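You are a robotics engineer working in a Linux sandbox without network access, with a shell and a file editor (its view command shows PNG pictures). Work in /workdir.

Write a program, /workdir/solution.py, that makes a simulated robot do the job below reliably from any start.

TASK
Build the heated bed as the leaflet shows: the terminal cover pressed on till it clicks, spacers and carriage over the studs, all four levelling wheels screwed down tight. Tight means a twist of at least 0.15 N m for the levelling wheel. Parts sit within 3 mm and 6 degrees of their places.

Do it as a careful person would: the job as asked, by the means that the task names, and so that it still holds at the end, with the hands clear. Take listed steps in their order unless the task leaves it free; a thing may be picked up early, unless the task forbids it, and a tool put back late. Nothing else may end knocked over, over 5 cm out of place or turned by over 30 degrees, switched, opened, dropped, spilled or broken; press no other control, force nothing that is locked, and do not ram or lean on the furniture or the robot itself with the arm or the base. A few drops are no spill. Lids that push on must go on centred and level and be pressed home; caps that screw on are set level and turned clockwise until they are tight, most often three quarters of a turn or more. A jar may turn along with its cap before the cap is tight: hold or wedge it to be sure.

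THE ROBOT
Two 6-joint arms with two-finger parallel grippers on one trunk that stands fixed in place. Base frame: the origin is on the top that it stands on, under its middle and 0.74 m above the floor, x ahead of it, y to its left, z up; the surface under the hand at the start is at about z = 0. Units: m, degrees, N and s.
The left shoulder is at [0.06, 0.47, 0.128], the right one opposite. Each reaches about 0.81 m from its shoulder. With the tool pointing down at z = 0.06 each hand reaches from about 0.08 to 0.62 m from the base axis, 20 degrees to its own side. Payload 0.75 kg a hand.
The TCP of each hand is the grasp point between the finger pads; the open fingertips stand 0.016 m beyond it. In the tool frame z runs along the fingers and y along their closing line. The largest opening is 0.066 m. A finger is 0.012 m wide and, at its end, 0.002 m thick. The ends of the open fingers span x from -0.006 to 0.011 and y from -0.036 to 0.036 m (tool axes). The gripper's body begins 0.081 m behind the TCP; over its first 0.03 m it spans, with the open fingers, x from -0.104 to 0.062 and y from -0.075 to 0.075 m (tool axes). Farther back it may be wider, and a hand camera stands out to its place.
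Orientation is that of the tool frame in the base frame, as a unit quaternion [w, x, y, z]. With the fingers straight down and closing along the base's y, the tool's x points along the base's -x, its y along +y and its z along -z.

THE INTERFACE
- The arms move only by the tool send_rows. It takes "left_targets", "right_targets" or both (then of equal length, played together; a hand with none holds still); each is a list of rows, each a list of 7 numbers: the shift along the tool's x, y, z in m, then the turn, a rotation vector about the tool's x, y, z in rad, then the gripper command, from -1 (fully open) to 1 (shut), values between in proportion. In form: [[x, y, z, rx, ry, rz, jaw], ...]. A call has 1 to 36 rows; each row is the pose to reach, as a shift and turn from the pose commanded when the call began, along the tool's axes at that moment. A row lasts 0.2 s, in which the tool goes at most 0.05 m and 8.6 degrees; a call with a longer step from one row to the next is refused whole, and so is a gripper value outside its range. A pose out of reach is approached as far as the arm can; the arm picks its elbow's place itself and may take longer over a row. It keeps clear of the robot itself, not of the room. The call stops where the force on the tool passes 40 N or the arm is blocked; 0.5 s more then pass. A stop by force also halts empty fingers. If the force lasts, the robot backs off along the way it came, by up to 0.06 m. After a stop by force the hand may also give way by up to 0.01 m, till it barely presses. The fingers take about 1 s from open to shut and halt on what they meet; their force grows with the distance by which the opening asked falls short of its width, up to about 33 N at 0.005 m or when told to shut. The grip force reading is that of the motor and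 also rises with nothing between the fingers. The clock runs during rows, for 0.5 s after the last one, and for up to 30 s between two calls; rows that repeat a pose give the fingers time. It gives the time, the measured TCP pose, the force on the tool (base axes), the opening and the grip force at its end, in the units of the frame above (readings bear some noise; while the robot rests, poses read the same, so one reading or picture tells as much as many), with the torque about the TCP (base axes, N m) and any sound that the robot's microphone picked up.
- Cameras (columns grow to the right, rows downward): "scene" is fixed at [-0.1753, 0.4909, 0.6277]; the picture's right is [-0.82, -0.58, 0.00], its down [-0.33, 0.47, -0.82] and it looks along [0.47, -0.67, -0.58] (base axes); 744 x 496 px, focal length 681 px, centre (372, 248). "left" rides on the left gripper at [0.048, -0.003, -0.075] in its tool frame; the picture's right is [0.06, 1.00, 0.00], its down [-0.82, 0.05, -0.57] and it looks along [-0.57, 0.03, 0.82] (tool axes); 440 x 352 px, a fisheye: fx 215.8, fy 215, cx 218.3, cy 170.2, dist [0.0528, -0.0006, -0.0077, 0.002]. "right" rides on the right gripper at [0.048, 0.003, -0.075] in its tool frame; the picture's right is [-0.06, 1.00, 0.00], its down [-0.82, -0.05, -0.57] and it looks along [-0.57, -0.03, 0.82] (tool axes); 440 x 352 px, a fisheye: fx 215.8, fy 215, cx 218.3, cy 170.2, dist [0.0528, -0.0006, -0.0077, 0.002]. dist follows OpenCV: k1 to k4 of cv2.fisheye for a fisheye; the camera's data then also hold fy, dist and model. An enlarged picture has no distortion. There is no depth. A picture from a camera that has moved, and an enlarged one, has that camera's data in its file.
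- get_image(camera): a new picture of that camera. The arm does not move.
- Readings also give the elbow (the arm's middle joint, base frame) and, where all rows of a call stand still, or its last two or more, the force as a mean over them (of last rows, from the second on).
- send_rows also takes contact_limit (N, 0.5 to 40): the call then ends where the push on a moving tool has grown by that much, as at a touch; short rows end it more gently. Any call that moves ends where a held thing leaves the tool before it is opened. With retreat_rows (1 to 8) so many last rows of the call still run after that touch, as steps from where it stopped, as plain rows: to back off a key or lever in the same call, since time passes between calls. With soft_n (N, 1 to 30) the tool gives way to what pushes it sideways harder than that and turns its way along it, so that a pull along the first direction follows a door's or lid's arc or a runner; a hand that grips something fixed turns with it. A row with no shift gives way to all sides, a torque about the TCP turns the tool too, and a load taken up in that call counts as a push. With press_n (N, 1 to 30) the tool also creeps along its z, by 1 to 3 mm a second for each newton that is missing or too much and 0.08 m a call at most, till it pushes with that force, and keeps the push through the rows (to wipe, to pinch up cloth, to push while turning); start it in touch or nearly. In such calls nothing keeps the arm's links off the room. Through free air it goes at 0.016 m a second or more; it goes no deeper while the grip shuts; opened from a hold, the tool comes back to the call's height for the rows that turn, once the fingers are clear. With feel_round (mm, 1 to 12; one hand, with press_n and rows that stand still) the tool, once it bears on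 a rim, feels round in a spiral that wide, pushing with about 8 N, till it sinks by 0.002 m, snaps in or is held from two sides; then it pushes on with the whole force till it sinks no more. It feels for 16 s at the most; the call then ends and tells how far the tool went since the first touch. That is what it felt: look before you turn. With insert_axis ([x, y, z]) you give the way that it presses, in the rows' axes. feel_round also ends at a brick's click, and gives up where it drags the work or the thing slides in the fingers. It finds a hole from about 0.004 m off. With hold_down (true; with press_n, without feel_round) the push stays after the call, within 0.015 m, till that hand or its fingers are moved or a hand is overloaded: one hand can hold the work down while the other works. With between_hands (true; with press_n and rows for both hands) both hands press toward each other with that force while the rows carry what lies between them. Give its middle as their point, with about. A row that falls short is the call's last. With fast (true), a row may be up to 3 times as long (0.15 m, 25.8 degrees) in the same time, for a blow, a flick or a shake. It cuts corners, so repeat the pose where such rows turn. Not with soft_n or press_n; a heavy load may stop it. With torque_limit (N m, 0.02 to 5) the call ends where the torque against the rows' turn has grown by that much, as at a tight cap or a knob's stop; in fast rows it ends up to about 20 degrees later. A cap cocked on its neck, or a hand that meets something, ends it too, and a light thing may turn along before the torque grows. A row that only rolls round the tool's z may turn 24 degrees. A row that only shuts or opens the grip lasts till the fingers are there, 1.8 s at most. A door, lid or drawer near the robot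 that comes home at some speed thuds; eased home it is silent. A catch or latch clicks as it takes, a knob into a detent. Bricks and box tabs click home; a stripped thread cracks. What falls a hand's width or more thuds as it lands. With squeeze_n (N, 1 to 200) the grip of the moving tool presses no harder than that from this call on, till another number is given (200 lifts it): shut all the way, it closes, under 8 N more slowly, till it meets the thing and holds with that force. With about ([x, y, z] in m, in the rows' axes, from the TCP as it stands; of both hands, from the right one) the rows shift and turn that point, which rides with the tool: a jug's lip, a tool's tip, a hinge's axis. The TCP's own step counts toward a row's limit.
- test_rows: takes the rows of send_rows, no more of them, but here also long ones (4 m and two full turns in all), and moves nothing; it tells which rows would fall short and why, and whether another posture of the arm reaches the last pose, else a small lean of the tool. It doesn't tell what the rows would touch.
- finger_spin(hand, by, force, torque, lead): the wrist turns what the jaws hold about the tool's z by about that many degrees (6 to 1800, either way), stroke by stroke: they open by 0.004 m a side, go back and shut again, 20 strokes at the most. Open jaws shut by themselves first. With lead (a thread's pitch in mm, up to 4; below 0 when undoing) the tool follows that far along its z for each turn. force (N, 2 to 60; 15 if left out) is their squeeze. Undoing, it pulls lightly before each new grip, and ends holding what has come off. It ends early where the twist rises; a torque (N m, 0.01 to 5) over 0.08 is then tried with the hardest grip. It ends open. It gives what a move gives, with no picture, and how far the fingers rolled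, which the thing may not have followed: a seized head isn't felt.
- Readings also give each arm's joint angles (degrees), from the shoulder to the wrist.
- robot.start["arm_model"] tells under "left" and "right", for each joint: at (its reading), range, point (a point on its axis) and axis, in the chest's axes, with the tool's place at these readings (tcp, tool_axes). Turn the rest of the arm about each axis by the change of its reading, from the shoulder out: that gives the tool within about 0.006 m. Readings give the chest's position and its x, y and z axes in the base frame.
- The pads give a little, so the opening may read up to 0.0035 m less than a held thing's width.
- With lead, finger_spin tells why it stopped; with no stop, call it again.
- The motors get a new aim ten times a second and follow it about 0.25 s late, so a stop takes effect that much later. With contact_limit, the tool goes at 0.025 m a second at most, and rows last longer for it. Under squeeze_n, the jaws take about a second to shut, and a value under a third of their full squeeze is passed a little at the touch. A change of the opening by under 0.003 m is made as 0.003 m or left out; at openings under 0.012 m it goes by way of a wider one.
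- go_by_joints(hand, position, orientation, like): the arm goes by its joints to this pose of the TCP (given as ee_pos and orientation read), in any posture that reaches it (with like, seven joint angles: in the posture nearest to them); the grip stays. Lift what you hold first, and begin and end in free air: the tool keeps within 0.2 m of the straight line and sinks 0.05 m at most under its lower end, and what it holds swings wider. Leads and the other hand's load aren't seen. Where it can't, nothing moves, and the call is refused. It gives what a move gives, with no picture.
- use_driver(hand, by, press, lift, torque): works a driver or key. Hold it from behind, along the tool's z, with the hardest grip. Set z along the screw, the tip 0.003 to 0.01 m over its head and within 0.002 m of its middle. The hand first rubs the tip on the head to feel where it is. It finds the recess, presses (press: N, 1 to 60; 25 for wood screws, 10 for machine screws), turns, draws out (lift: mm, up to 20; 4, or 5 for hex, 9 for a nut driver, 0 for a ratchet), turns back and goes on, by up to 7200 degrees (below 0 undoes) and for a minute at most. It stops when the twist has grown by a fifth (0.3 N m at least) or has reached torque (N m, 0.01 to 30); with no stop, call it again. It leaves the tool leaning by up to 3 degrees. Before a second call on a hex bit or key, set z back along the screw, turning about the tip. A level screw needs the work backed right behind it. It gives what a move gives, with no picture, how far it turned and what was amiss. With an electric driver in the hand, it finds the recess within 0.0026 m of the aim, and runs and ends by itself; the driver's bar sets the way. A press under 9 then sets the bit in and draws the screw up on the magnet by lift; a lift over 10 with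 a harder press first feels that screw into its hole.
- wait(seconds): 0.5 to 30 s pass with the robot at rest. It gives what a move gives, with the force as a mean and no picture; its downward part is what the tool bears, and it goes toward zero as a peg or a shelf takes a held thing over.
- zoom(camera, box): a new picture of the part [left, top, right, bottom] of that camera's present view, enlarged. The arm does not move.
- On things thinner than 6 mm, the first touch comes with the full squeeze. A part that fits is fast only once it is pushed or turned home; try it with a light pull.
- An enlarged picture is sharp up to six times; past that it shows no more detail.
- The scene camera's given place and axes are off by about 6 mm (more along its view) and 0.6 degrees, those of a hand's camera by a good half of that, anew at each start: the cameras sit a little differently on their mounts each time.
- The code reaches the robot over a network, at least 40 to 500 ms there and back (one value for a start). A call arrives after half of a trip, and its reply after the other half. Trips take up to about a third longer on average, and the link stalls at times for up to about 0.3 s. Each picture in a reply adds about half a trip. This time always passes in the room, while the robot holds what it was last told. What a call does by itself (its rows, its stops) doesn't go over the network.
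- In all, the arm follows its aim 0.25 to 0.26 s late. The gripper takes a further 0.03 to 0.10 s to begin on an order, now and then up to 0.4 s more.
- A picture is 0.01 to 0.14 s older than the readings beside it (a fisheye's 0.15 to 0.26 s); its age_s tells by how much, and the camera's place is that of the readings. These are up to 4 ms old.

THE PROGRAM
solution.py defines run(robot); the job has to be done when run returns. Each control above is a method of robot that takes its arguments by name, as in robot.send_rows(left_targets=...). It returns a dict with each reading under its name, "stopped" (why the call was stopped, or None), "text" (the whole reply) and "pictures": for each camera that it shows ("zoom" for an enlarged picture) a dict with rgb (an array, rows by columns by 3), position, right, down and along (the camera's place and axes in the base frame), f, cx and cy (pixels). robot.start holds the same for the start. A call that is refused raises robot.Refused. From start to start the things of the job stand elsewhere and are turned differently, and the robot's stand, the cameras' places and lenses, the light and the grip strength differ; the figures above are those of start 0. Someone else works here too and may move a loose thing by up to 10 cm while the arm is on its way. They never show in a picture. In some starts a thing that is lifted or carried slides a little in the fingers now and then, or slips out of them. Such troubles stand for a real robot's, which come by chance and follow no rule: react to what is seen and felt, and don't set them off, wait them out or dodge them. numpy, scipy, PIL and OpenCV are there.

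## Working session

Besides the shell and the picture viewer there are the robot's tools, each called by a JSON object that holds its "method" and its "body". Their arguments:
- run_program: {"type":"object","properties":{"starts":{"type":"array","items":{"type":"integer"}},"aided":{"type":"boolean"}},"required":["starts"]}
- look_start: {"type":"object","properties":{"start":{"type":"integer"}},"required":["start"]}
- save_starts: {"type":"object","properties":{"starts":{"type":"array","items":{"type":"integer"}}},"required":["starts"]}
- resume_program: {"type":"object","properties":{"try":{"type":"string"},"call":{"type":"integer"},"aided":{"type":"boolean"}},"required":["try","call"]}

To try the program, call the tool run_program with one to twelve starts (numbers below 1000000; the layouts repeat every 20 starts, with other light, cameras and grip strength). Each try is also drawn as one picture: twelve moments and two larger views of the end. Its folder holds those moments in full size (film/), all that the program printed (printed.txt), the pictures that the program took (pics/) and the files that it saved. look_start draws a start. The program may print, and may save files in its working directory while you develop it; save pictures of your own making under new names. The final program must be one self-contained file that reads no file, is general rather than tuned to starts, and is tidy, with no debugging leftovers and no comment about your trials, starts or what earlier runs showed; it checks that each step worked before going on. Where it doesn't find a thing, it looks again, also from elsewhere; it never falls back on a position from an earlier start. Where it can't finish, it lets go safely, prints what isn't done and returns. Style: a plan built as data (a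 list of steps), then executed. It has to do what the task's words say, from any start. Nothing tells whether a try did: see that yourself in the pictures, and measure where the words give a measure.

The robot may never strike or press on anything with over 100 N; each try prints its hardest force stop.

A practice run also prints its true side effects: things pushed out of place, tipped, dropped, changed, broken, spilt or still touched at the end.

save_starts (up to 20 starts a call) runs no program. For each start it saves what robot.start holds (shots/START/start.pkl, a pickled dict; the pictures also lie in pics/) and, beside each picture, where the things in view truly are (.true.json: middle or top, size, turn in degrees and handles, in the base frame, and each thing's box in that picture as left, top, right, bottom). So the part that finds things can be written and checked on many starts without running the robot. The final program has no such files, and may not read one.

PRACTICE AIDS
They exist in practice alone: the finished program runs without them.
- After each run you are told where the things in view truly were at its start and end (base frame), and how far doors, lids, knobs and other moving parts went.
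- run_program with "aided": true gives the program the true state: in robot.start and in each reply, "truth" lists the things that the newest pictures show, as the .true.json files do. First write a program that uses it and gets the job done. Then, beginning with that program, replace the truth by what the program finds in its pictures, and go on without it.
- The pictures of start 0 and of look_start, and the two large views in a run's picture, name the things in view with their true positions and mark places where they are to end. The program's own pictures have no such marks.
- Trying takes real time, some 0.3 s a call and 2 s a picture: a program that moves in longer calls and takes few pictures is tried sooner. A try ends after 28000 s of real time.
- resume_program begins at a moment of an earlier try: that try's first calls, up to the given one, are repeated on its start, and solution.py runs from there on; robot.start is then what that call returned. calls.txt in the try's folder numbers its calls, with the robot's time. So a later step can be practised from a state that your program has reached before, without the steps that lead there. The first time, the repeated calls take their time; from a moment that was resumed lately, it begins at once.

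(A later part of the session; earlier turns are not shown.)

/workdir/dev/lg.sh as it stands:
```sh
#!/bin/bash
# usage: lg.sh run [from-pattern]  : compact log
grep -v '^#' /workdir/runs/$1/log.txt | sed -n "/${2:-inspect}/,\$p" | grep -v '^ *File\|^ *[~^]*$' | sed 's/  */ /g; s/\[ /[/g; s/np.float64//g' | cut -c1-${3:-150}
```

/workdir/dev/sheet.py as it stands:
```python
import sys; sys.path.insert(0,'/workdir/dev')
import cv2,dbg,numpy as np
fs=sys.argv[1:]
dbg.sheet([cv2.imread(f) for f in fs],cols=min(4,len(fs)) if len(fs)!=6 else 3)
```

```bash
cd /workdir && ls runs | tail; dev/lg.sh 017_start0 "wheel" 220 | head -70
```

```text
012_start1
012_start2
012_start3
013_start3
014_start3
015_start3
016_start3
017_start0
017_start13
017_start8
===== screw a wheel down on stud 1
> inspect levelling wheel
 fit#240 wheel n=18 score=0.90 [313.5 -284.7 14.1] d [0.4 0.6 -2.5 0. -0.1 -4.5] tilt 0.1
 = plan right lean 0 cost 0.0 direct True closing [-1. 0.08 -0. ] 0.8s
> pick_up levelling wheel 
 = settle 1 [-1. -1.1 -1.8 0.5 -0.2 0.1]
 fit#243 wheel n=2 score=0.92 [313.5 -284.7 14.2] d [-0. -0. 0.2 -0. 0.2 0. ] tilt 0.1
 = settle 2 [-0.6 0.2 0. 0.1 -0.2 0.1]
 = lower 1.2 F 2.0
 fit#249 wheel n=1 score=0.92 [0.3 -0. 14. ] d [0.2 -0. -0.2 -0. -0.1 -0.1] tilt 179.8
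 = see_held [0.3 -0. 14. ] axis [-0. -0. -1.] gap 34.2
> line_up levelling wheel
 = settle 1 [1. -1.9 0.1 -0.3 -0.2 -0.4]
 fit#253 wheel n=1 score=0.92 [0.3 0. 13.9] d [0. 0. -0.1 0.1 0.3 0. ] tilt 179.6
 = see_held [0.3 0. 13.9] axis [-0.01 -0. -1. ] gap 34.2
 fit#254 mat n=3 score=1.00 [349.7 -64.8 13.4] d [1.1 0.3 0.4 -0. -0. 0.3] tilt 0.0
 = settle 1 [0.4 0.2 -0.6 -0.3 0.4 0.4]
 fit#256 wheel n=1 score=0.92 [0.3 0. 13.9] d [0. 0. -0. -0. 0.2 -0.1] tilt 179.4
 = see_held [0.3 0. 13.9] axis [-0.01 -0. -1. ] gap 34.2
 fit#257 mat n=3 score=1.00 [349.4 -64.9 13.3] d [-0.3 -0.1 -0.1 -0. 0. -0. ] tilt 0.1
 = lower 6.5 F 13.4
> wiggle
 = lower 1.5 F 9.5
> let_go
** SAY screw a wheel down on stud 1: row 1 steps farther than a row can; nothing moved
> see_seat levelling wheel
 fit#269 mat n=3 score=1.00 [350.1 -64.6 12.8] d [1.4 0.5 -0.2 -0. 0. 0.2] tilt 0.0
 fit#270 wheel n=6 score=0.90 [389.3 -113.3 42.2] d [0.2 0. 2.8 -0.1 0. 7.9] tilt 0.2
 = see_seat 2.8
 = settle 1 [-0.7 0.2 0.8 0.4 -0.1 -0. ]
 = lower -0.5 F 1.8
> let_go
** SAY screw a wheel down on stud 1: row 1 steps farther than a row can; nothing moved
> see_seat levelling wheel
 fit#282 mat n=3 score=1.00 [349.5 -64.7 12.9] d [0.9 0.4 -0.1 -0. 0. -0. ] tilt 0.0
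 fit#283 wheel n=6 score=0.90 [388.6 -113.7 41.9] d [0.2 -0. 2.5 -0.2 0. -13.7] tilt 0.3
 = see_seat 2.5
 = settle 1 [0. 0.3 -1.3 -0.1 -0.2 -0.2]
 = lower 1.3 F 2.1
> let_go
** SAY screw a wheel down on stud 1: row 1 steps farther than a row can; nothing moved
> see_seat levelling wheel
 fit#295 mat n=3 score=1.00 [350. -65.2 12.9] d [1.4 -0.1 -0.1 -0. 0. -0.3] tilt 0.1
 fit#296 wheel n=6 score=0.92 [388.9 -114.3 41.8] d [0.2 -0. -1.6 -0. 0.1 -5.2] tilt 0.2
 = see_seat 2.4
 = settle 2 [0.2 -0.5 -0.5 -0.1 0.1 -0.4]
 = lower 1.3 F 2.7
> let_go
** SAY screw a wheel down on stud 1: row 1 steps farther than a row can; nothing moved
> see_seat levelling wheel
 fit#309 mat n=3 score=1.00 [350. -65.6 12.9] d [1.4 -0.4 -0.1 -0. 0. -0. ] tilt 0.0
 fit#310 wheel n=6 score=0.91 [389. -114.6 41.6] d [0.2 -0.1 2.2 0. 0. 3.4] tilt 0.1
 = see_seat 2.2
 = settle 4 [-0.2 -0. 0. 0.1 0.3 -0.2]
 = lower -0.8 F 3.0
> let_go
** SAY screw a wheel down on stud 1: row 1 steps farther than a row can; nothing moved
> see_seat levelling wheel
 fit#325 mat n=3 score=1.00 [349.4 -65.7 12.9] d [0.8 -0.6 -0.1 -0. 0. 0. ] tilt 0.0
 fit#326 wheel n=6 score=0.88 [388.5 -114.7 41.4] d [0.2 -0. 2. -0.1 -0. 11.5] tilt 0.1
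 = see_seat 2.0
 = settle 2 [0.4 -0.3 -0.3 -0.2 0.2 0. ]
 = lower -0.3 F 2.5
> let_go
** SAY screw a wheel down on stud 1: row 1 steps farther than a row can; nothing moved
> see_seat levelling wheel
 fit#339 mat n=3 score=1.00 [349.4 -65.8 12.9] d [0.8 -0.6 -0.1 -0. 0. -0. ] tilt 0.0
 fit#340 wheel n=6 score=0.90 [388.4 -114.8 41.2] d [0.1 -0.1 -2.2 -0. 0.1 -9.7] tilt 0.1
 = see_seat 1.8
 = settle 3 [-0.3 0.3 0.6 -0.1 -0.2 0. ]
```

```bash
cd /workdir && grep -n '^#2[56][0-9] \|^#27[0-9] \|checkpoint' runs/017_start0/log.txt | cut -c1-260; ls runs/017_start0/ck; cat runs/017_start0/calls.txt | sed -n 236,270p | cut -c1-200
```

```text
1:checkpoint 0
125:checkpoint 72
212:checkpoint 117
266:checkpoint 143
326:checkpoint 175
385:checkpoint 206
442:checkpoint 234
470:#250 t=501 send_rows R21 [ 370.3 -151.1   99.7] F [-5.6 -5.8 -1. ] Tz 0.09 gap 34.2 33.8
471:#251 t=503 send_rows R8 [ 387.  -107.9  100.1] F [-6.  -7.7 -1.9] Tz 0.11 gap 34.2 32.9
472:#252 t=506 send_rows R8 [ 388.6 -106.9   80.4] F [1.5 0.1 2.5] Tz -0.06 gap 34.2 33.2
474:#253 zoom camera=right box=[161, 85, 272, 193]
477:#254 zoom camera=right box=[96, 0, 378, 147]
479:#255 t=509 send_rows R8 [ 389.4 -104.3   68.5] F [-0.7 -0.2  2.6] Tz -0.03 gap 34.2 32.8
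481:#256 zoom camera=right box=[161, 85, 272, 193]
484:#257 zoom camera=right box=[87, 0, 387, 158]
486:#258 t=512 send_rows R5 [ 390.3 -103.6   63. ] F [ 0.4  0.7 13.4] Tz -0.05 gap 34.2 33.0
489:#259 t=515 send_rows R13 [ 389.3 -104.1   57.8] F [0.5 0.7 7.9] Tz -0.06 gap 34.2 32.9
490:#260 t=516 send_rows R1 [ 389.4 -104.1   57.8] F [-0.9  0.6  9.5] Tz 0.01 gap 34.2 32.9
492:#261 t=520 send_rows R9 torque_limit=0.2 [ 389.3 -103.9   57.6] F [ 0.7 -0.2  7.8] Tz 0.08 gap 34.2 33.2
493:#262 t=521 send_rows R3 [ 389.5 -103.9   55.9] F [-1.3 -0.5 -0.3] Tz -0.03 gap 45.4 0.0
494:#263 t=524 send_rows R14 [ 389.8 -104.2   56.2] F [-1.4 -0.7 -0.3] Tz -0.04 gap 45.4 0.1
495:#264 t=526 send_rows R3 squeeze_n=40 [ 389.8 -104.    56.2] F [-2.5 -2.2  0.1] Tz 0.03 gap 34.4 32.3
497:#265 t=528 send_rows R3 [ 390.  -103.9   57. ] F [-1.4 -1.8 -2.4] Tz -0.08 gap 50.4 0.1
498:#266 t=529 send_rows R6 [ 393.  -101.1   96.5] F [ 0.5 -0.1 -4.3] Tz 0.0 gap 50.4 0.0
501:#267 t=534 send_rows R21 [ 391.7 -103.2   98. ] F [ 5.3  4.9 -0.3] Tz 0.05 gap 50.4 0.1
502:#268 t=538 send_rows R13 [ 390.8 -104.3   94. ] F [4.8 4.7 1.5] Tz 0.07 gap 50.4 0.1
503:#269 zoom camera=right box=[101, 0, 364, 139]
505:#270 zoom camera=right box=[164, 59, 267, 161]
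508:#271 t=541 send_rows R8 [ 388.5 -103.8   70.5] F [0.  0.  3.4] Tz -0.08 gap 50.4 0.1
510:#272 t=543 send_rows R5 [ 389.4 -102.7   56.5] F [1.3 1.2 1.8] Tz -0.01 gap 50.4 0.1
512:#273 t=544 send_rows R3 squeeze_n=40 [ 388.9 -104.1   55.9] F [-4.1 -3.8 -0.1] Tz -0.02 gap 34.2 32.9
513:#274 t=548 send_rows R9 torque_limit=0.2 [ 388.9 -104.3   56.2] F [-3.3 -4.5 -0.9] Tz 0.08 gap 34.2 32.9
514:#275 t=549 send_rows R3 [ 389.7 -103.8   56.4] F [ 0.4  0.9 -0.3] Tz -0.03 gap 45.1 0.0
515:#276 t=553 send_rows R14 [ 390.9 -103.3   56.5] F [ 1.5  3.4 -0.5] Tz -0.07 gap 45.1 0.1
516:#277 t=555 send_rows R3 squeeze_n=40 [ 391.  -103.5   56.6] F [1.4 1.2 0.5] Tz -0.01 gap 34.2 32.7
518:#278 t=556 send_rows R3 [ 390.6 -104.1   58.1] F [ 0.4  0.9 -3.3] Tz -0.02 gap 50.4 0.2
519:#279 t=558 send_rows R6 [ 392.9 -102.3   97.9] F [ 0.5 -0.5 -4.3] Tz 0.04 gap 50.4 0.1
0.pkl
117.pkl
143.pkl
175.pkl
206.pkl
234.pkl
72.pkl
236 471.6 s send_rows
237 473.9 s send_rows
238 478.0 s send_rows
239 478.2 s get_image
240 478.6 s zoom
241 483.2 s send_rows
242 485.5 s send_rows
243 485.7 s zoom
244 488.3 s send_rows
245 490.9 s send_rows
246 492.7 s send_rows
247 494.0 s send_rows
248 495.6 s send_rows
249 495.8 s zoom
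250 501.1 s send_rows
251 503.4 s send_rows
252 505.8 s send_rows
253 506.0 s zoom
254 506.4 s zoom
255 509.0 s send_rows
256 509.3 s zoom
257 509.7 s zoom
258 511.7 s send_rows
259 515.1 s send_rows
260 516.0 s send_rows
261 519.5 s send_rows
262 520.8 s send_rows
263 524.4 s send_rows
264 525.9 s send_rows
265 527.5 s send_rows
266 529.4 s send_rows
267 534.4 s send_rows
268 537.7 s send_rows
269 537.9 s zoom
270 538.4 s zoom
```

```bash
cd /workdir && sed -n '/===== press/,/===== put a spacer over stud 1/p' runs/017_start13/log.txt | tail -60 | sed 's/  */ /g' | cut -c1-260
```

```text
 fit#56 cover n=1 score=0.94 [ 4. -0.3 8.5] d [ 1.3 -0.1 -2.1 -0.3 1.1 -0.2] tilt 155.4
 = see_held [ 4. -0.3 8.5] axis [-0.42 -0. -0.91] gap 26.7
#57 zoom camera=right box=[0, 0, 438, 149]
 fit#57 mat n=3 score=0.98 [365.7 -68.9 13.2] d [-0. -0. -0. 0. 0. 0.] tilt 0.0
#58 t=137 send_rows R8 [402.4 -75. 39.6] F [-0.3 1. 2.6] Tz 0.02 gap 26.7 33.0
#59 t=139 send_rows R8 [399.7 -72.9 39.5] F [0.6 2.3 2.4] Tz -0.04 gap 26.7 33.1
#60 t=142 send_rows R8 [401.1 -74.6 40.5] F [0.6 0.9 2.4] Tz -0.01 gap 26.7 33.2
#61 t=144 send_rows R8 [400.5 -73.4 38.8] F [1.1 1.2 3.4] Tz 0.01 gap 26.7 32.7
 = settle 4 [-0. 0.3 -0.9 -0.1 -0.1 -0.1]
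#62 zoom camera=right box=[158, 94, 286, 192]
 fit#62 cover n=1 score=1.00 [ 2.7 -0.2 10.6] d [-1.3 0.1 2. -0.1 -1.1 0.1] tilt 156.5
 = see_held [ 2.7 -0.2 10.6] axis [-0.4 -0. -0.92] gap 26.7
#63 t=147 send_rows R9 [397.4 -72.5 40.8] F [0.6 1.1 2.6] Tz -0.06 gap 26.7 33.3
#64 t=149 send_rows R9 [398.6 -72.6 41.7] F [-0.7 1.7 2.2] Tz -0.11 gap 26.7 33.2
#65 t=151 send_rows R8 [398.5 -74.6 40.4] F [1.3 1.3 1.2] Tz 0.02 gap 26.7 33.3
#66 t=154 send_rows R8 [398.3 -73.1 41.8] F [1.3 1.8 3.4] Tz -0.06 gap 26.7 32.6
 = settle 4 [-0.1 0.3 0.6 -0. 0. 0. ]
#67 zoom camera=right box=[160, 95, 284, 191]
 fit#67 cover n=1 score=0.99 [ 3.2 -0.3 9.7] d [ 0.6 -0.2 -0.9 0.1 0.5 0.1] tilt 155.9
 = see_held [ 3.2 -0.3 9.7] axis [-0.41 -0. -0.91] gap 26.7
#68 t=156 send_rows R8 [399.1 -73.2 40.7] F [0.6 1.9 2.5] Tz -0.09 gap 26.7 32.6
 = settle 1 [-0.3 0.2 0.2 0.1 -0.1 -0.1]
#69 zoom camera=right box=[159, 95, 285, 191]
 fit#69 cover n=1 score=0.99 [ 2.8 -0.2 10.4] d [-0.5 0.1 0.7 -0.1 -0.4 -0.1] tilt 156.4
 = see_held [ 2.8 -0.2 10.4] axis [-0.4 -0.01 -0.92] gap 26.7
#70 t=158 send_rows R5 [399.4 -74. 35.3] F [-2.5 -0.3 13.7] Tz 0.01 gap 26.7 33.0
 = lower 6.8 F 13.7
> wiggle
#71 t=162 send_rows R13 [400. -74.5 30.3] F [-2.2 -3.4 6.6] Tz 0.05 gap 26.7 32.7
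#72 t=163 send_rows R2 [400. -74.4 30.3] F [-2.5 -2.7 9.5] Tz -0.03 gap 26.7 32.5
 = lower 3.8 F 9.5
#73 t=164 send_rows R4 [400.2 -74.1 30.2] F [-5.3 -3.7 17. ] Tz -0.03 gap 26.7 33.1
#74 t=166 send_rows R4 [400.4 -73.6 30.2] F [-8.6 -8.1 23.7] Tz -0.03 gap 26.7 33.0
#75 t=167 send_rows R4 [400.8 -73. 29.9] F [-11.3 -9.9 30.7] Tz -0.16 gap 26.7 32.8
#76 t=169 send_rows R4 [401. -73. 30.] F [-1.4 -1.7 2.8] Tz 0.02 gap 26.7 32.8 stops so far: 1, the hardest at 46 N stopped in row 4 (right hand): the force on the tool passed its limit at 46 N (the readings are from after the stop); the commanded pose is now 
 = press False 4
> let_go
#77 t=170 send_rows R3 [400.8 -72.6 30.3] F [-1.1 -0.8 -0.4] Tz 0.07 gap 41.7 0.0 stops so far: 1, the hardest at 46 N
#78 t=172 send_rows R6 [400.7 -72.8 60.6] F [-1.2 -0.5 -4.1] Tz -0.04 gap 41.7 0.1 stops so far: 1, the hardest at 46 N
#79 t=173 send_rows R3 [401.2 -72.8 61.2] F [ 1.2 2. -0.4] Tz 0.03 gap 3.4 0.0 stops so far: 1, the hardest at 46 N
#80 t=176 send_rows R8 [399.8 -73.2 52.1] F [-0.3 2.8 2.6] Tz -0.1 gap 3.4 0.1 stops so far: 1, the hardest at 46 N
 = settle 1 [ 0.7 -0.4 0.2 0.3 -0. 0.2]
#81 t=177 send_rows R4 [399.2 -72.9 44.3] F [0.2 0.7 5.8] Tz 0.04 gap 3.5 0.9 stops so far: 1, the hardest at 46 N
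 = lower 2.3 F 5.8
#82 t=179 send_rows R4 [399.4 -72.8 43.9] F [-3. -0.8 12.8] Tz 0.02 gap 3.5 0.4 stops so far: 1, the hardest at 46 N
#83 t=180 send_rows R4 [399.7 -72.2 43.7] F [-6.5 -8. 17.5] Tz 0.09 gap 3.6 0.6 stops so far: 1, the hardest at 46 N
#84 t=182 send_rows R4 [400.4 -71.5 42.7] F [-8.5 -7.4 21.6] Tz 0.03 gap 3.6 1.3 heard: snap stops so far: 1, the hardest at 46 N
#85 t=183 send_rows R2 [400. -72.5 43.3] F [-2.9 -4.5 3. ] Tz 0.02 gap 3.1 0.1 stops so far: 1, the hardest at 46 N
 = press True 4
#86 t=184 send_rows R5 [396.8 -76.4 55.6] F [-0.7 -1. -4.4] Tz -0.02 gap 3.4 0.1 stops so far: 1, the hardest at 46 N
> let_go
> see_seat terminal cover
#87 t=186 send_rows R2 [393.9 -75.4 60.4] F [-2.2 -2.5 -3.7] Tz -0.04 gap 42.3 0.1 stops so far: 1, the hardest at 46 N
#88 zoom camera=right box=[14, 0, 409, 127]
 fit#88 mat n=3 score=0.98 [367.7 -68.2 12.9] d [ 2.5 1.9 -0.1 0. -0. 0.1] tilt 0.1
#89 zoom camera=right box=[174, 57, 284, 150]
 fit#89 cover n=2 score=1.00 [414.6 -69.3 18.8] d [ 0.8 -0.3 -0.6 -0. 0.1 -0.1] tilt 0.1
 = see_seat -0.6
checkpoint 89
===== put a spacer over stud 1
```

```bash
cd /workdir && dev/lg.sh 017_start8 "survey" 200 | sed -n 1,75p
```

```text
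 = survey ('ca', 404, 114) ('wh', 323, -284) ('wh', 399, -270) ('wh', 457, -202) ('co', 208, -208) ('wh', 352, -204) ('sp', 245, -35) ('sp', 256, 125) ('sp', 309, 87)
 fit#19 fingers n=3 score=0.99 [-4.1 -5.3 7. ] d [-4.1 -5.3 7. 0.2 -0. -0.2] tilt 0.2
> calibrate left
 fit#21 mat n=4 score=0.94 [349.3 -55.6 9.5] d [-0.7 -3.6 -3.5 0.5 0.6 -5.3] tilt 0.8
 fit#23 mat n=4 score=0.97 [359. -64.2 13.2] d [0.3 -0. 0.2 0.1 -0.1 0.2] tilt 0.2
 fit#26 mat n=4 score=0.99 [356.7 -63.6 12.5] d [-2. 0.6 -0.5 0.1 0.6 -0.3] tilt 0.6
 = calibrate [-0.27 -0.21 0.53 0.48 -1.34 -0.28 7.83 -4.41 2.69] [358.67 -64.15 13. 0. 0. -1.38]
 fit#29 mat n=6 score=0.94 [354. -69.3 11.4] d [-2. -1.3 -1.6 -0.3 -0.4 -5.6] tilt 0.4
 fit#31 mat n=6 score=0.33 [538.8 88.7 2.2] d [0.8 0.7 -10.8 -0.6 2.8 0.2] tilt 2.8
 = survey ('ca', 404, 114) ('wh', 323, -284) ('wh', 399, -270) ('wh', 457, -202) ('co', 208, -208) ('wh', 352, -204) ('sp', 249, 128) ('sp', 298, 192) ('sp', 303, 89) ('sp', 238, -34)
> inspect terminal cover
 fit#35 cover n=27 score=1.00 [208.1 -205.9 8.5] d [-1.1 -0.6 0.7 0.2 -0.4 5.4] tilt 89.6
> see_tipped_cover right terminal cover
 fit#38 cover n=9 score=1.00 [206.8 -204.5 7.5] d [-1.3 1.4 -0.9 -0.2 1.9 -0.1] tilt 91.5
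 = plan right lean -35 cost 5.3 direct False closing [-0.09 1. 0. ] 1.5s
> pick_up terminal cover 
 = settle 1 [1.5 2.6 0.9 0.3 -0.7 0.3]
 fit#43 cover n=2 score=0.35 [209.4 -206. 9.4] d [1.3 -0.1 0.9 0.2 -0.1 -2.3] tilt 90.5
** SAY press the terminal cover on: the terminal cover has been moved
> inspect terminal cover
** SAY press the terminal cover on: the terminal cover has been moved
 fit#48 mat n=6 score=0.95 [360.6 -64. 9.5] d [0.6 0. -3.5 0.6 0.1 -5.3] tilt 0.7
 fit#48 carriage n=3 score=0.97 [404.2 114.5 18.7] d [0.2 2.5 -1.3 -0.2 0.1 -3.1] tilt 0.2
 fit#50 mat n=6 score=0.91 [360.5 -68. 12.2] d [0.5 -0. -0.8 -0.4 0.6 -1.3] tilt 0.8
 = survey ('ca', 404, 115) ('wh', 323, -284) ('wh', 399, -270) ('wh', 457, -202) ('co', 161, -288) ('wh', 352, -204) ('sp', 244, -35) ('sp', 255, 125) ('sp', 309, 87)
 fit#53 mat n=6 score=0.97 [353.8 -69.6 11.4] d [-0.2 -1.6 -1.6 -0.2 -0.3 -5.5] tilt 0.4
 fit#55 mat n=6 score=0.31 [534.3 102.4 23. ] d [0.3 4.4 10. -1.9 -2. 0.2] tilt 2.7
 = survey ('ca', 404, 115) ('wh', 323, -284) ('wh', 399, -270) ('wh', 457, -202) ('co', 161, -288) ('wh', 352, -204) ('sp', 250, 128) ('sp', 298, 192) ('sp', 304, 90) ('sp', 238, -33)
> inspect terminal cover
 fit#59 cover n=27 score=0.95 [163.3 -284.4 6.4] d [-0.5 0.7 -1.4 0.1 -0.2 -6.1] tilt 89.8
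> see_tipped_cover right terminal cover
 fit#62 cover n=9 score=1.00 [161.6 -283.6 7.3] d [-1.7 0.8 0.9 0.2 1.5 -0.1] tilt 91.3
 = plan right lean 35 cost 4.1 direct False closing [-0.11 -0.99 -0. ] 1.6s
> pick_up terminal cover 
 = settle 1 [0.9 -1.3 -1.2 0.1 -0.1 -0.6]
 fit#66 cover n=2 score=0.95 [165. -285.6 7.3] d [1.7 -1.3 0.9 0.1 0.1 0.1] tilt 90.1
 = settle 1 [-0.1 1.1 0. 0.1 -0.1 0.3]
 = lower -0.7 F 3.6
 fit#71 cover n=1 score=0.98 [5.1 -0.2 11.5] d [0.9 -0.2 -1.5 0.2 0.1 -0.7] tilt 124.6
 = see_held [5.1 -0.2 11.5] axis [-0.82 -0. -0.57] gap 26.6
> set_down right
 = settle 1 [-2.6 3.5 5.3 1.3 1.2 0.7]
 = lower 3.3 F 11.9
> let_go
> inspect terminal cover
 fit#81 cover n=54 score=0.89 [127.3 -100.1 3.4] d [0. 1. -4.4 -0.1 -0.2 1. ] tilt 0.2
 = plan right lean 0 cost 8.0 direct True closing [-0.87 0.49 -0. ] 0.2s
> pick_up terminal cover 
 = settle 1 [1.2 -0.8 -1.5 -0.1 -0.1 -0.3]
 fit#84 cover n=2 score=0.99 [127.2 -100.7 3.7] d [-0.1 -0.6 0.4 -0.2 0.1 -0.1] tilt 0.3
 = settle 1 [-1. -0.7 0.1 -0. -0.2 0.2]
 = lower -0.4 F 3.1
 fit#89 cover n=1 score=1.00 [2.2 -0.1 11.4] d [-0.9 -0.1 -1.2 0.1 -0.2 -0. ] tilt 179.8
 = see_held [2.2 -0.1 11.4] axis [-0. -0. -1.] gap 26.6
> line_up terminal cover
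 = settle 1 [-1.9 2.7 0.8 0.5 0.9 0.5]
 fit#92 cover n=1 score=1.00 [2.1 -0. 11.5] d [-0. 0. 0.1 -0.1 0. -0.1] tilt 179.8
 = see_held [2.1 -0. 11.5] axis [-0. -0. -1.] gap 26.6
 fit#93 mat n=3 score=0.96 [358.8 -63.2 13.8] d [0. 0.1 0. -0.1 -0. 0. ] tilt 0.3
 = settle 5 [-0.2 0.7 -0.6 0.1 -0.1 -0.1]
 fit#99 cover n=1 score=1.00 [2.1 -0. 11.5] d [0. 0. -0. 0. -0. 0.] tilt 179.8
 = see_held [2.1 -0. 11.5] axis [-0. -0. -1.] gap 26.6
 fit#100 mat n=3 score=0.94 [358.7 -63.4 13.4] d [-0.1 -0.2 -0.4 -0. -0. -0. ] tilt 0.3
 = settle 3 [-0.1 0. -0.3 -0.2 0.5 -0. ]
 fit#104 cover n=1 score=1.00 [2.1 -0. 11.5] d [-0. 0. 0. -0. -0. 0.] tilt 179.8
 = see_held [2.1 -0. 11.5] axis [-0. -0. -1.] gap 26.6
 = lower 0.5 F 2.6
 = lower 2.1 F 6.3
 = press True 5
> let_go
> see_seat terminal cover
 fit#115 mat n=3 score=0.95 [359.2 -62.4 13.4] d [0.6 1.8 0.4 -0. -0.1 -0. ] tilt 0.1
 fit#116 cover n=2 score=1.00 [405.8 -63.5 18.5] d [0.6 -0. -1.5 -0.1 0.7 -0. ] tilt 0.6
 = see_seat -1.5
checkpoint 116
```

```bash
cd /workdir && sed -n '255,300p' runs/017_start8/log.txt | sed 's/  */ /g' | cut -c1-200; echo ......; sed -n '495,560p' runs/017_start8/log.txt | sed 's/  */ /g' | cut -c1-200
```

```text
#144 zoom camera=right box=[87, 0, 389, 164]
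 fit#144 mat n=3 score=0.99 [359.8 -62.4 13.1] d [ 0. 0.1 0. -0.1 0. 0. ] tilt 0.3
#145 zoom camera=right box=[183, 83, 260, 166]
 fit#145 spacer n=2 score=1.00 [ 398.6 -111.5 22.7] d [-0. -0.2 0.5 -0.3 -0.1 0.1] tilt 0.6
 = see_seat 0.5
checkpoint 145
===== put a spacer over stud 2
> inspect spacer
#146 t=305 send_rows R5 [ 393. -116.4 95.3] F [-0.1 0.1 -4.9] Tz 0.02 gap 30.4 0.0
#147 t=309 send_rows R20 [ 274.8 -356.8 251.4] F [3.5 3.7 1.5] Tz -0.09 gap 30.4 0.0
#148 t=314 send_rows L19 [292. 98.6 96.2] F [-2.7 5. -0.6] Tz 0.05 gap 66.1 0.1
#149 get_image camera=left
#150 zoom camera=left box=[176, 66, 259, 153]
 fit#150 spacer n=18 score=1.00 [305.3 93.5 19.3] d [-0.2 -0.2 -1.5 -0.4 0.3 0.8] tilt 0.5
 = plan left lean -20 cost 1.7 direct True closing [ 0.86 0.51 -0.01] 2.8s
> pick_up spacer 
#151 t=320 send_rows L9 [296.9 100.8 85.1] F [ 0.3 -3.5 1.2] Tz 0.03 gap 30.0 0.0
#152 t=322 send_rows L8 [298.2 102.3 61. ] F [ 0.5 -0.5 2.6] Tz -0.03 gap 30.0 0.1
 = settle 1 [ 1.4 1.3 3.3 -0.6 -0.5 0.1]
#153 zoom camera=left box=[165, 53, 247, 149]
 fit#153 spacer n=2 score=1.00 [306.1 94.7 18.9] d [ 0.8 1.1 -0.4 -0. -0.3 0.5] tilt 0.4
#154 t=324 send_rows L8 [298.2 100.5 46.1] F [ 1.4 -1.2 2.3] Tz -0.05 gap 30.0 0.1
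#155 t=327 send_rows L8 [298.5 101.8 47.7] F [ 0.9 -0.7 3.3] Tz -0.07 gap 30.0 0.0
 = settle 2 [ 1. -0.3 0.6 -0.2 0.1 -0.1]
#156 t=329 send_rows L7 [298.9 101.3 29.9] F [ 0.9 -0.6 2.9] Tz 0.01 gap 30.0 0.0
 = lower 0.8 F 2.9
#157 t=330 send_rows L3 squeeze_n=12 [297.5 100.5 29.7] F [ 1.4 -0.4 -1. ] Tz -0.01 gap 14.8 9.4
#158 t=332 send_rows L4 [295.2 100.2 49.8] F [-0.6 -0.4 -5.1] Tz 0.04 gap 14.8 9.6
#159 zoom camera=left box=[174, 97, 240, 179]
 fit#159 spacer n=1 score=1.00 [ 3.6 -0.1 12.6] d [-1. -0.1 -0.7 0.3 -4.9 -0.3] tilt 165.2
 = see_held [ 3.6 -0.1 12.6] axis [-0.26 0. -0.97] gap 14.8
> line_up spacer
** SAY put a spacer over stud 2: the spacer sits badly in the fingers
#160 t=333 send_rows L3 [294.5 100.8 60.2] F [ 0.1 -0.7 -4.3] Tz -0.01 gap 14.8 9.9
> set_down right
#161 t=337 send_rows L13 [149.1 -14.8 65.8] F [ 0.4 -0.1 2.7] Tz 0.06 gap 14.8 9.4
#162 t=339 send_rows L8 [147.3 -13.9 34.7] F [ 1.3 -1.4 2.4] Tz -0.02 gap 14.8 9.9
 = settle 1 [ 0.4 0.1 -0.8 0.5 -0.7 -0.2]
#163 t=341 send_rows L6 [147.3 -13.9 19.4] F [-0.9 3.5 9.2] Tz 0.01 gap 14.8 10.0
 = lower 2.0 F 9.2
> let_go
#164 t=342 send_rows L3 [147. -13.7 17.1] F [-0.5 1.5 0.1] Tz 0.02 gap 29.6 0.0
#165 t=344 send_rows L6 [146. -13.5 50.1] F [-0.1 0.3 -5.4] Tz -0.07 gap 29.6 0.1
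> inspect spacer
#166 t=347 send_rows L11 [147.9 -13.7 86.2] F [0.1 1.7 1.1] Tz -0.05 gap 65.7 0.0
#167 get_image camera=left
......
#278 t=555 send_rows L9 [308.6 -6.1 34.1] F [-0.6 0.2 6.1] Tz 0.01 gap 15.2 11.1
 = lower 1.4 F 6.1
> let_go
#279 t=556 send_rows L3 [308. -6. 31.2] F [ 0.3 -2.7 -0.7] Tz 0.0 gap 30.4 0.1
#280 t=558 send_rows L6 [306.9 -5. 63.3] F [-0.2 0.4 -4. ] Tz -0.06 gap 30.4 0.0
> see_seat spacer
#281 t=559 send_rows L2 [308.7 -4.3 65.7] F [-1.4 3.3 -2. ] Tz -0.02 gap 30.4 0.0
#282 zoom camera=left box=[135, 0, 380, 147]
 fit#282 mat n=3 score=1.00 [359.4 -62.9 12.8] d [ 0.7 1.3 -0.2 0.3 0.4 0. ] tilt 0.5
#283 zoom camera=left box=[177, 76, 247, 153]
 fit#283 spacer n=2 score=0.97 [320.9 -14.1 22.7] d [ 0.3 -0.1 0.3 0.1 0.2 0.1] tilt 0.9
 = see_seat 0.3
checkpoint 283
===== put the carriage over the studs
> inspect carriage
#284 t=565 send_rows L21 [369.5 104. 122.3] F [ 6.7 -8. 0.3] Tz -0.1 gap 66.1 0.0
#285 t=566 send_rows L6 [382.7 127.4 129.2] F [ 7.7 -8.2 1.6] Tz -0.08 gap 66.1 0.0
#286 get_image camera=left
#287 zoom camera=left box=[123, 4, 314, 189]
 fit#287 carriage n=8 score=0.88 [398.3 115.1 19.2] d [-0.2 0.2 0.2 -1. -0.7 -0. ] tilt 1.5
 = plan left lean -20 cost 2.2 direct True closing [ 1. 0.08 -0. ] 0.1s
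> pick_up carriage 
#288 t=573 send_rows L17 [388.9 118.7 86.2] F [ 1.9 -2.4 2.2] Tz 0.04 gap 57.0 0.0
#289 t=575 send_rows L8 [387. 121.7 57.3] F [ 1.7 -0.2 2.4] Tz -0.07 gap 57.0 0.0
 = settle 1 [-2.7 0.3 0.9 -0.5 0. 0.3]
#290 zoom camera=left box=[87, 0, 356, 178]
 fit#290 carriage n=2 score=0.63 [399.9 115. 18.9] d [ 1.5 0.1 -0.1 0.1 0.1 0.2] tilt 0.3
#291 t=577 send_rows L8 [391. 120.9 46.6] F [ 0.9 -1.1 2.8] Tz -0.04 gap 57.0 0.1
 = settle 1 [-0.2 -0.6 0.4 0.1 0.2 -0.4]
#292 t=579 send_rows L6 [391.9 120.3 29. ] F [ 0.4 -1.4 2.5] Tz 0.01 gap 57.0 0.0
 = lower -0.2 F 2.5
#293 t=580 send_rows L3 squeeze_n=30 [391.4 119.9 28.6] F [ 0.4 0.9 -0.1] Tz -0.05 gap 50.9 32.4
#294 t=582 send_rows L4 [389.8 120.4 47.3] F [-0.3 0.9 -6.1] Tz -0.04 gap 50.9 32.9
** SAY put the carriage over the studs: the fingers don't hold the carriage as they should
#295 t=583 send_rows L3 [389.2 120.9 57.8] F [-0.2 -0.1 -4.5] Tz -0.04 gap 50.9 32.6
> set_down right
#296 t=588 send_rows L20 [126.5 43.8 63. ] F [ 0.5 -0.6 1.9] Tz 0.03 gap 50.9 33.1
#297 t=590 send_rows L8 [126.4 48.1 32.7] F [ 1.5 -1.3 2.1] Tz -0.04 gap 50.9 32.3
 = settle 1 [ 3.7 2.3 -2.8 0.4 -0.8 0.2]
#298 t=592 send_rows L6 [126.3 46.7 17.9] F [ 1.1 -1. 2. ] Tz 0.04 gap 50.9 32.7
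 = lower 0.5 F 2.0
> let_go
#299 t=593 send_rows L3 [125.8 48. 17.5] F [-0.4 1.2 -2.6] Tz 0.06 gap 58.1 0.0
#300 t=595 send_rows L6 [125.2 46.1 54. ] F [ 0.7 1.5 -3.9] Tz -0.05 gap 58.1 0.2
> inspect carriage
#301 t=598 send_rows L12 [120.3 66.2 126.5] F [-1.1 8.2 -2.7] Tz -0.05 gap 66.1 0.2
#302 get_image camera=left
#303 zoom camera=left box=[139, 25, 293, 182]
 fit#303 carriage n=8 score=0.75 [130.3 41.7 8.7] d [-0.1 -0.3 -1.3 1.2 0.4 -0.2] tilt 1.2
 = plan right lean 0 cost 0.0 direct True closing [-1. -0. 0.] 0.1s
> pick_up carriage 
#304 t=604 send_rows L21 [265.7 365.5 244.5] F [-2. 0.1 -4.9] Tz 0.04 gap 66.1 0.1
#305 t=610 send_rows R21 [136.9 17.5 106. ] F [ -1.1 -11.4 -2. ] Tz -0.08 gap 58.1 0.2
#306 t=611 send_rows R3 [130.1 41.4 75.2] F [0.6 2. 2.8] Tz -0.07 gap 58.1 0.0
#307 t=613 send_rows R8 [129.4 38.3 45.7] F [0.2 2. 2.9] Tz 0.01 gap 58.1 0.0
 = settle 1 [ 3.6 -1. -1.4 -0.2 -0.7 0. ]
#308 zoom camera=right box=[103, 0, 338, 217]
 fit#308 carriage n=2 score=0.66 [134. 41.8 8.6] d [ 3.7 0.1 -0.1 -1. -0.2 0. ] tilt 0.2
#309 t=616 send_rows R8 [127.9 39.9 36.3] F [-1.6 0.2 2.5] Tz -0.04 gap 58.1 0.1
#310 t=618 send_rows R9 [128.6 38.7 37.6] F [0.3 1. 2.6] Tz -0.04 gap 58.1 0.1
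 = settle 2 [-0.8 -0.7 0.8 -0.3 0.2 0. ]
#311 t=620 send_rows R6 [130.3 39. 20.6] F [-0.8 2.3 2. ] Tz -0.1 gap 58.1 0.0
 = lower -1.0 F 2.0
#312 t=622 send_rows R3 squeeze_n=30 [130.6 38.4 19.1] F [ 0.1 2. -0.1] Tz -0.06 gap 44.1 32.8
#313 t=623 send_rows R4 [131.2 37.1 37.8] F [ 0.4 -1.3 -4.4] Tz 0.04 gap 44.1 33.1
#314 zoom camera=right box=[81, 1, 346, 234]
```

```bash
cd /workdir && ls runs/017_start8/fits | grep carriage | tr '\n' ' '; python3 dev/sheet.py runs/017_start8/fits/0287_carriage.png runs/017_start8/fits/0290_carriage.png runs/017_start8/fits/0303_carriage.png runs/017_start8/fits/0308_carriage.png runs/017_start8/fits/0314_carriage.png; grep -h 'carriage n=' runs/017_start*/log.txt | cut -c1-120
```

```text
0013_carriage.png 0048_carriage.png 0287_carriage.png 0290_carriage.png 0303_carriage.png 0308_carriage.png 0314_carriage.png 0317_carriage.png 0326_carriage.png 0333_carriage.png 0339_carriage.png 0347_carriage.png 0355_carriage.png    fit#13 carriage n=3 score=0.91 [419.5 139.8  19.2] d [-0.5  1.8 -0.8 -0.  -0.1 -2.8] tilt 0.1
   fit#210 carriage n=8 score=0.88 [415.2 141.1  19.5] d [-0.2  0.1  0.  -0.4 -0.8  0. ] tilt 1.1
   fit#213 carriage n=2 score=0.70 [417.2 140.1  20.1] d [ 1.8 -0.9  0.7 -0.1 -0.1  0.3] tilt 0.4
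   fit#218 carriage n=1 score=0.85 [ 4.3  0.1 11.2] d [ 0.9  0.1 -1.3 -0.3 -0.4 -0.2] tilt 160.6
   fit#221 carriage n=1 score=0.80 [ 4.3  0.1 11.1] d [ 0.   0.  -0.  -0.1 -0.  -0. ] tilt 160.6
   fit#225 carriage n=7 score=0.78 [ 4.   0.1 11.3] d [-0.3 -0.  -3.9  0.6  1.5 -0.6] tilt 159.1
   fit#234 carriage n=2 score=0.90 [351.  -66.1  42.4] d [-0.2 -0.6  0.8 -0.2  0.2  0.1] tilt 0.5
   fit#13 carriage n=3 score=0.98 [361.7 121.   19.3] d [-0.3  1.  -0.7 -0.1  0.1 -4.2] tilt 0.1
   fit#232 carriage n=4 score=0.93 [356.2 121.7  19.2] d [ 0.2 -0.3 -0.8 -0.2  0.1 -4.4] tilt 0.2
   fit#235 carriage n=2 score=0.72 [358.9 122.3  20. ] d [ 2.7  0.5  0.8  0.  -0.   0.3] tilt 0.1
   fit#240 carriage n=7 score=0.70 [ 4.6  0.2 12.2] d [ 1.5  0.2 -3.9 -0.5  0.5  0.4] tilt 159.7
   fit#243 carriage n=7 score=0.74 [ 4.7  0.3 11.8] d [ 0.1  0.2 -0.4 -0.3 -0.2 -0.2] tilt 159.9
   fit#246 carriage n=7 score=0.69 [ 4.3 -0.1 11.2] d [-0.4 -0.4 -0.5  0.2  0.7 -0.4] tilt 159.2
   fit#254 carriage n=2 score=0.85 [368.3 -69.1  43.6] d [ 0.2 -0.4  1.5  0.5 -0.2  0.4] tilt 0.4
   fit#13 carriage n=3 score=0.96 [404.1 114.4  18.3] d [ 0.1  2.4 -1.7 -0.3 -0.  -3.2] tilt 0.3
   fit#48 carriage n=3 score=0.97 [404.2 114.5  18.7] d [ 0.2  2.5 -1.3 -0.2  0.1 -3.1] tilt 0.2
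   fit#287 carriage n=8 score=0.88 [398.3 115.1  19.2] d [-0.2  0.2  0.2 -1.  -0.7 -0. ] tilt 1.5
   fit#290 carriage n=2 score=0.63 [399.9 115.   18.9] d [ 1.5  0.1 -0.1  0.1  0.1  0.2] tilt 0.3
   fit#303 carriage n=8 score=0.75 [130.3  41.7   8.7] d [-0.1 -0.3 -1.3  1.2  0.4 -0.2] tilt 1.2
   fit#308 carriage n=2 score=0.66 [134.   41.8   8.6] d [ 3.7  0.1 -0.1 -1.  -0.2  0. ] tilt 0.2
   fit#314 carriage n=1 score=0.84 [ 2.2 -0.   9.4] d [-0.3 -0.  -1.6  0.5  0.1  0.3] tilt 179.2
   fit#317 carriage n=1 score=0.90 [1.9 0.  9.4] d [-0.3  0.  -0.  -0.2  0.3 -0.2] tilt 179.4
   fit#326 carriage n=1 score=0.85 [ 2.3 -0.3  8.1] d [ 0.4 -0.3 -1.3 -0.3 -1.7  0.3] tilt 178.4
   fit#333 carriage n=7 score=0.94 [ 1.7 -0.  12.6] d [ -0.6   0.3   4.5   0.3 -11.9  -0.3] tilt 178.3
   fit#339 carriage n=1 score=0.89 [ 1.7 -0.  12.4] d [-0.   0.  -0.2 -0.5  0.8  0. ] tilt 179.2
   fit#347 carriage n=1 score=0.92 [ 1.7 -0.1 12.2] d [ 0.  -0.1 -0.1 -0.  -0.1  0. ] tilt 179.1
   fit#355 carriage n=2 score=0.94 [360.9 -65.   41.9] d [ 0.7  0.3  0.5  0.4 -0.3  0. ] tilt 0.6
```

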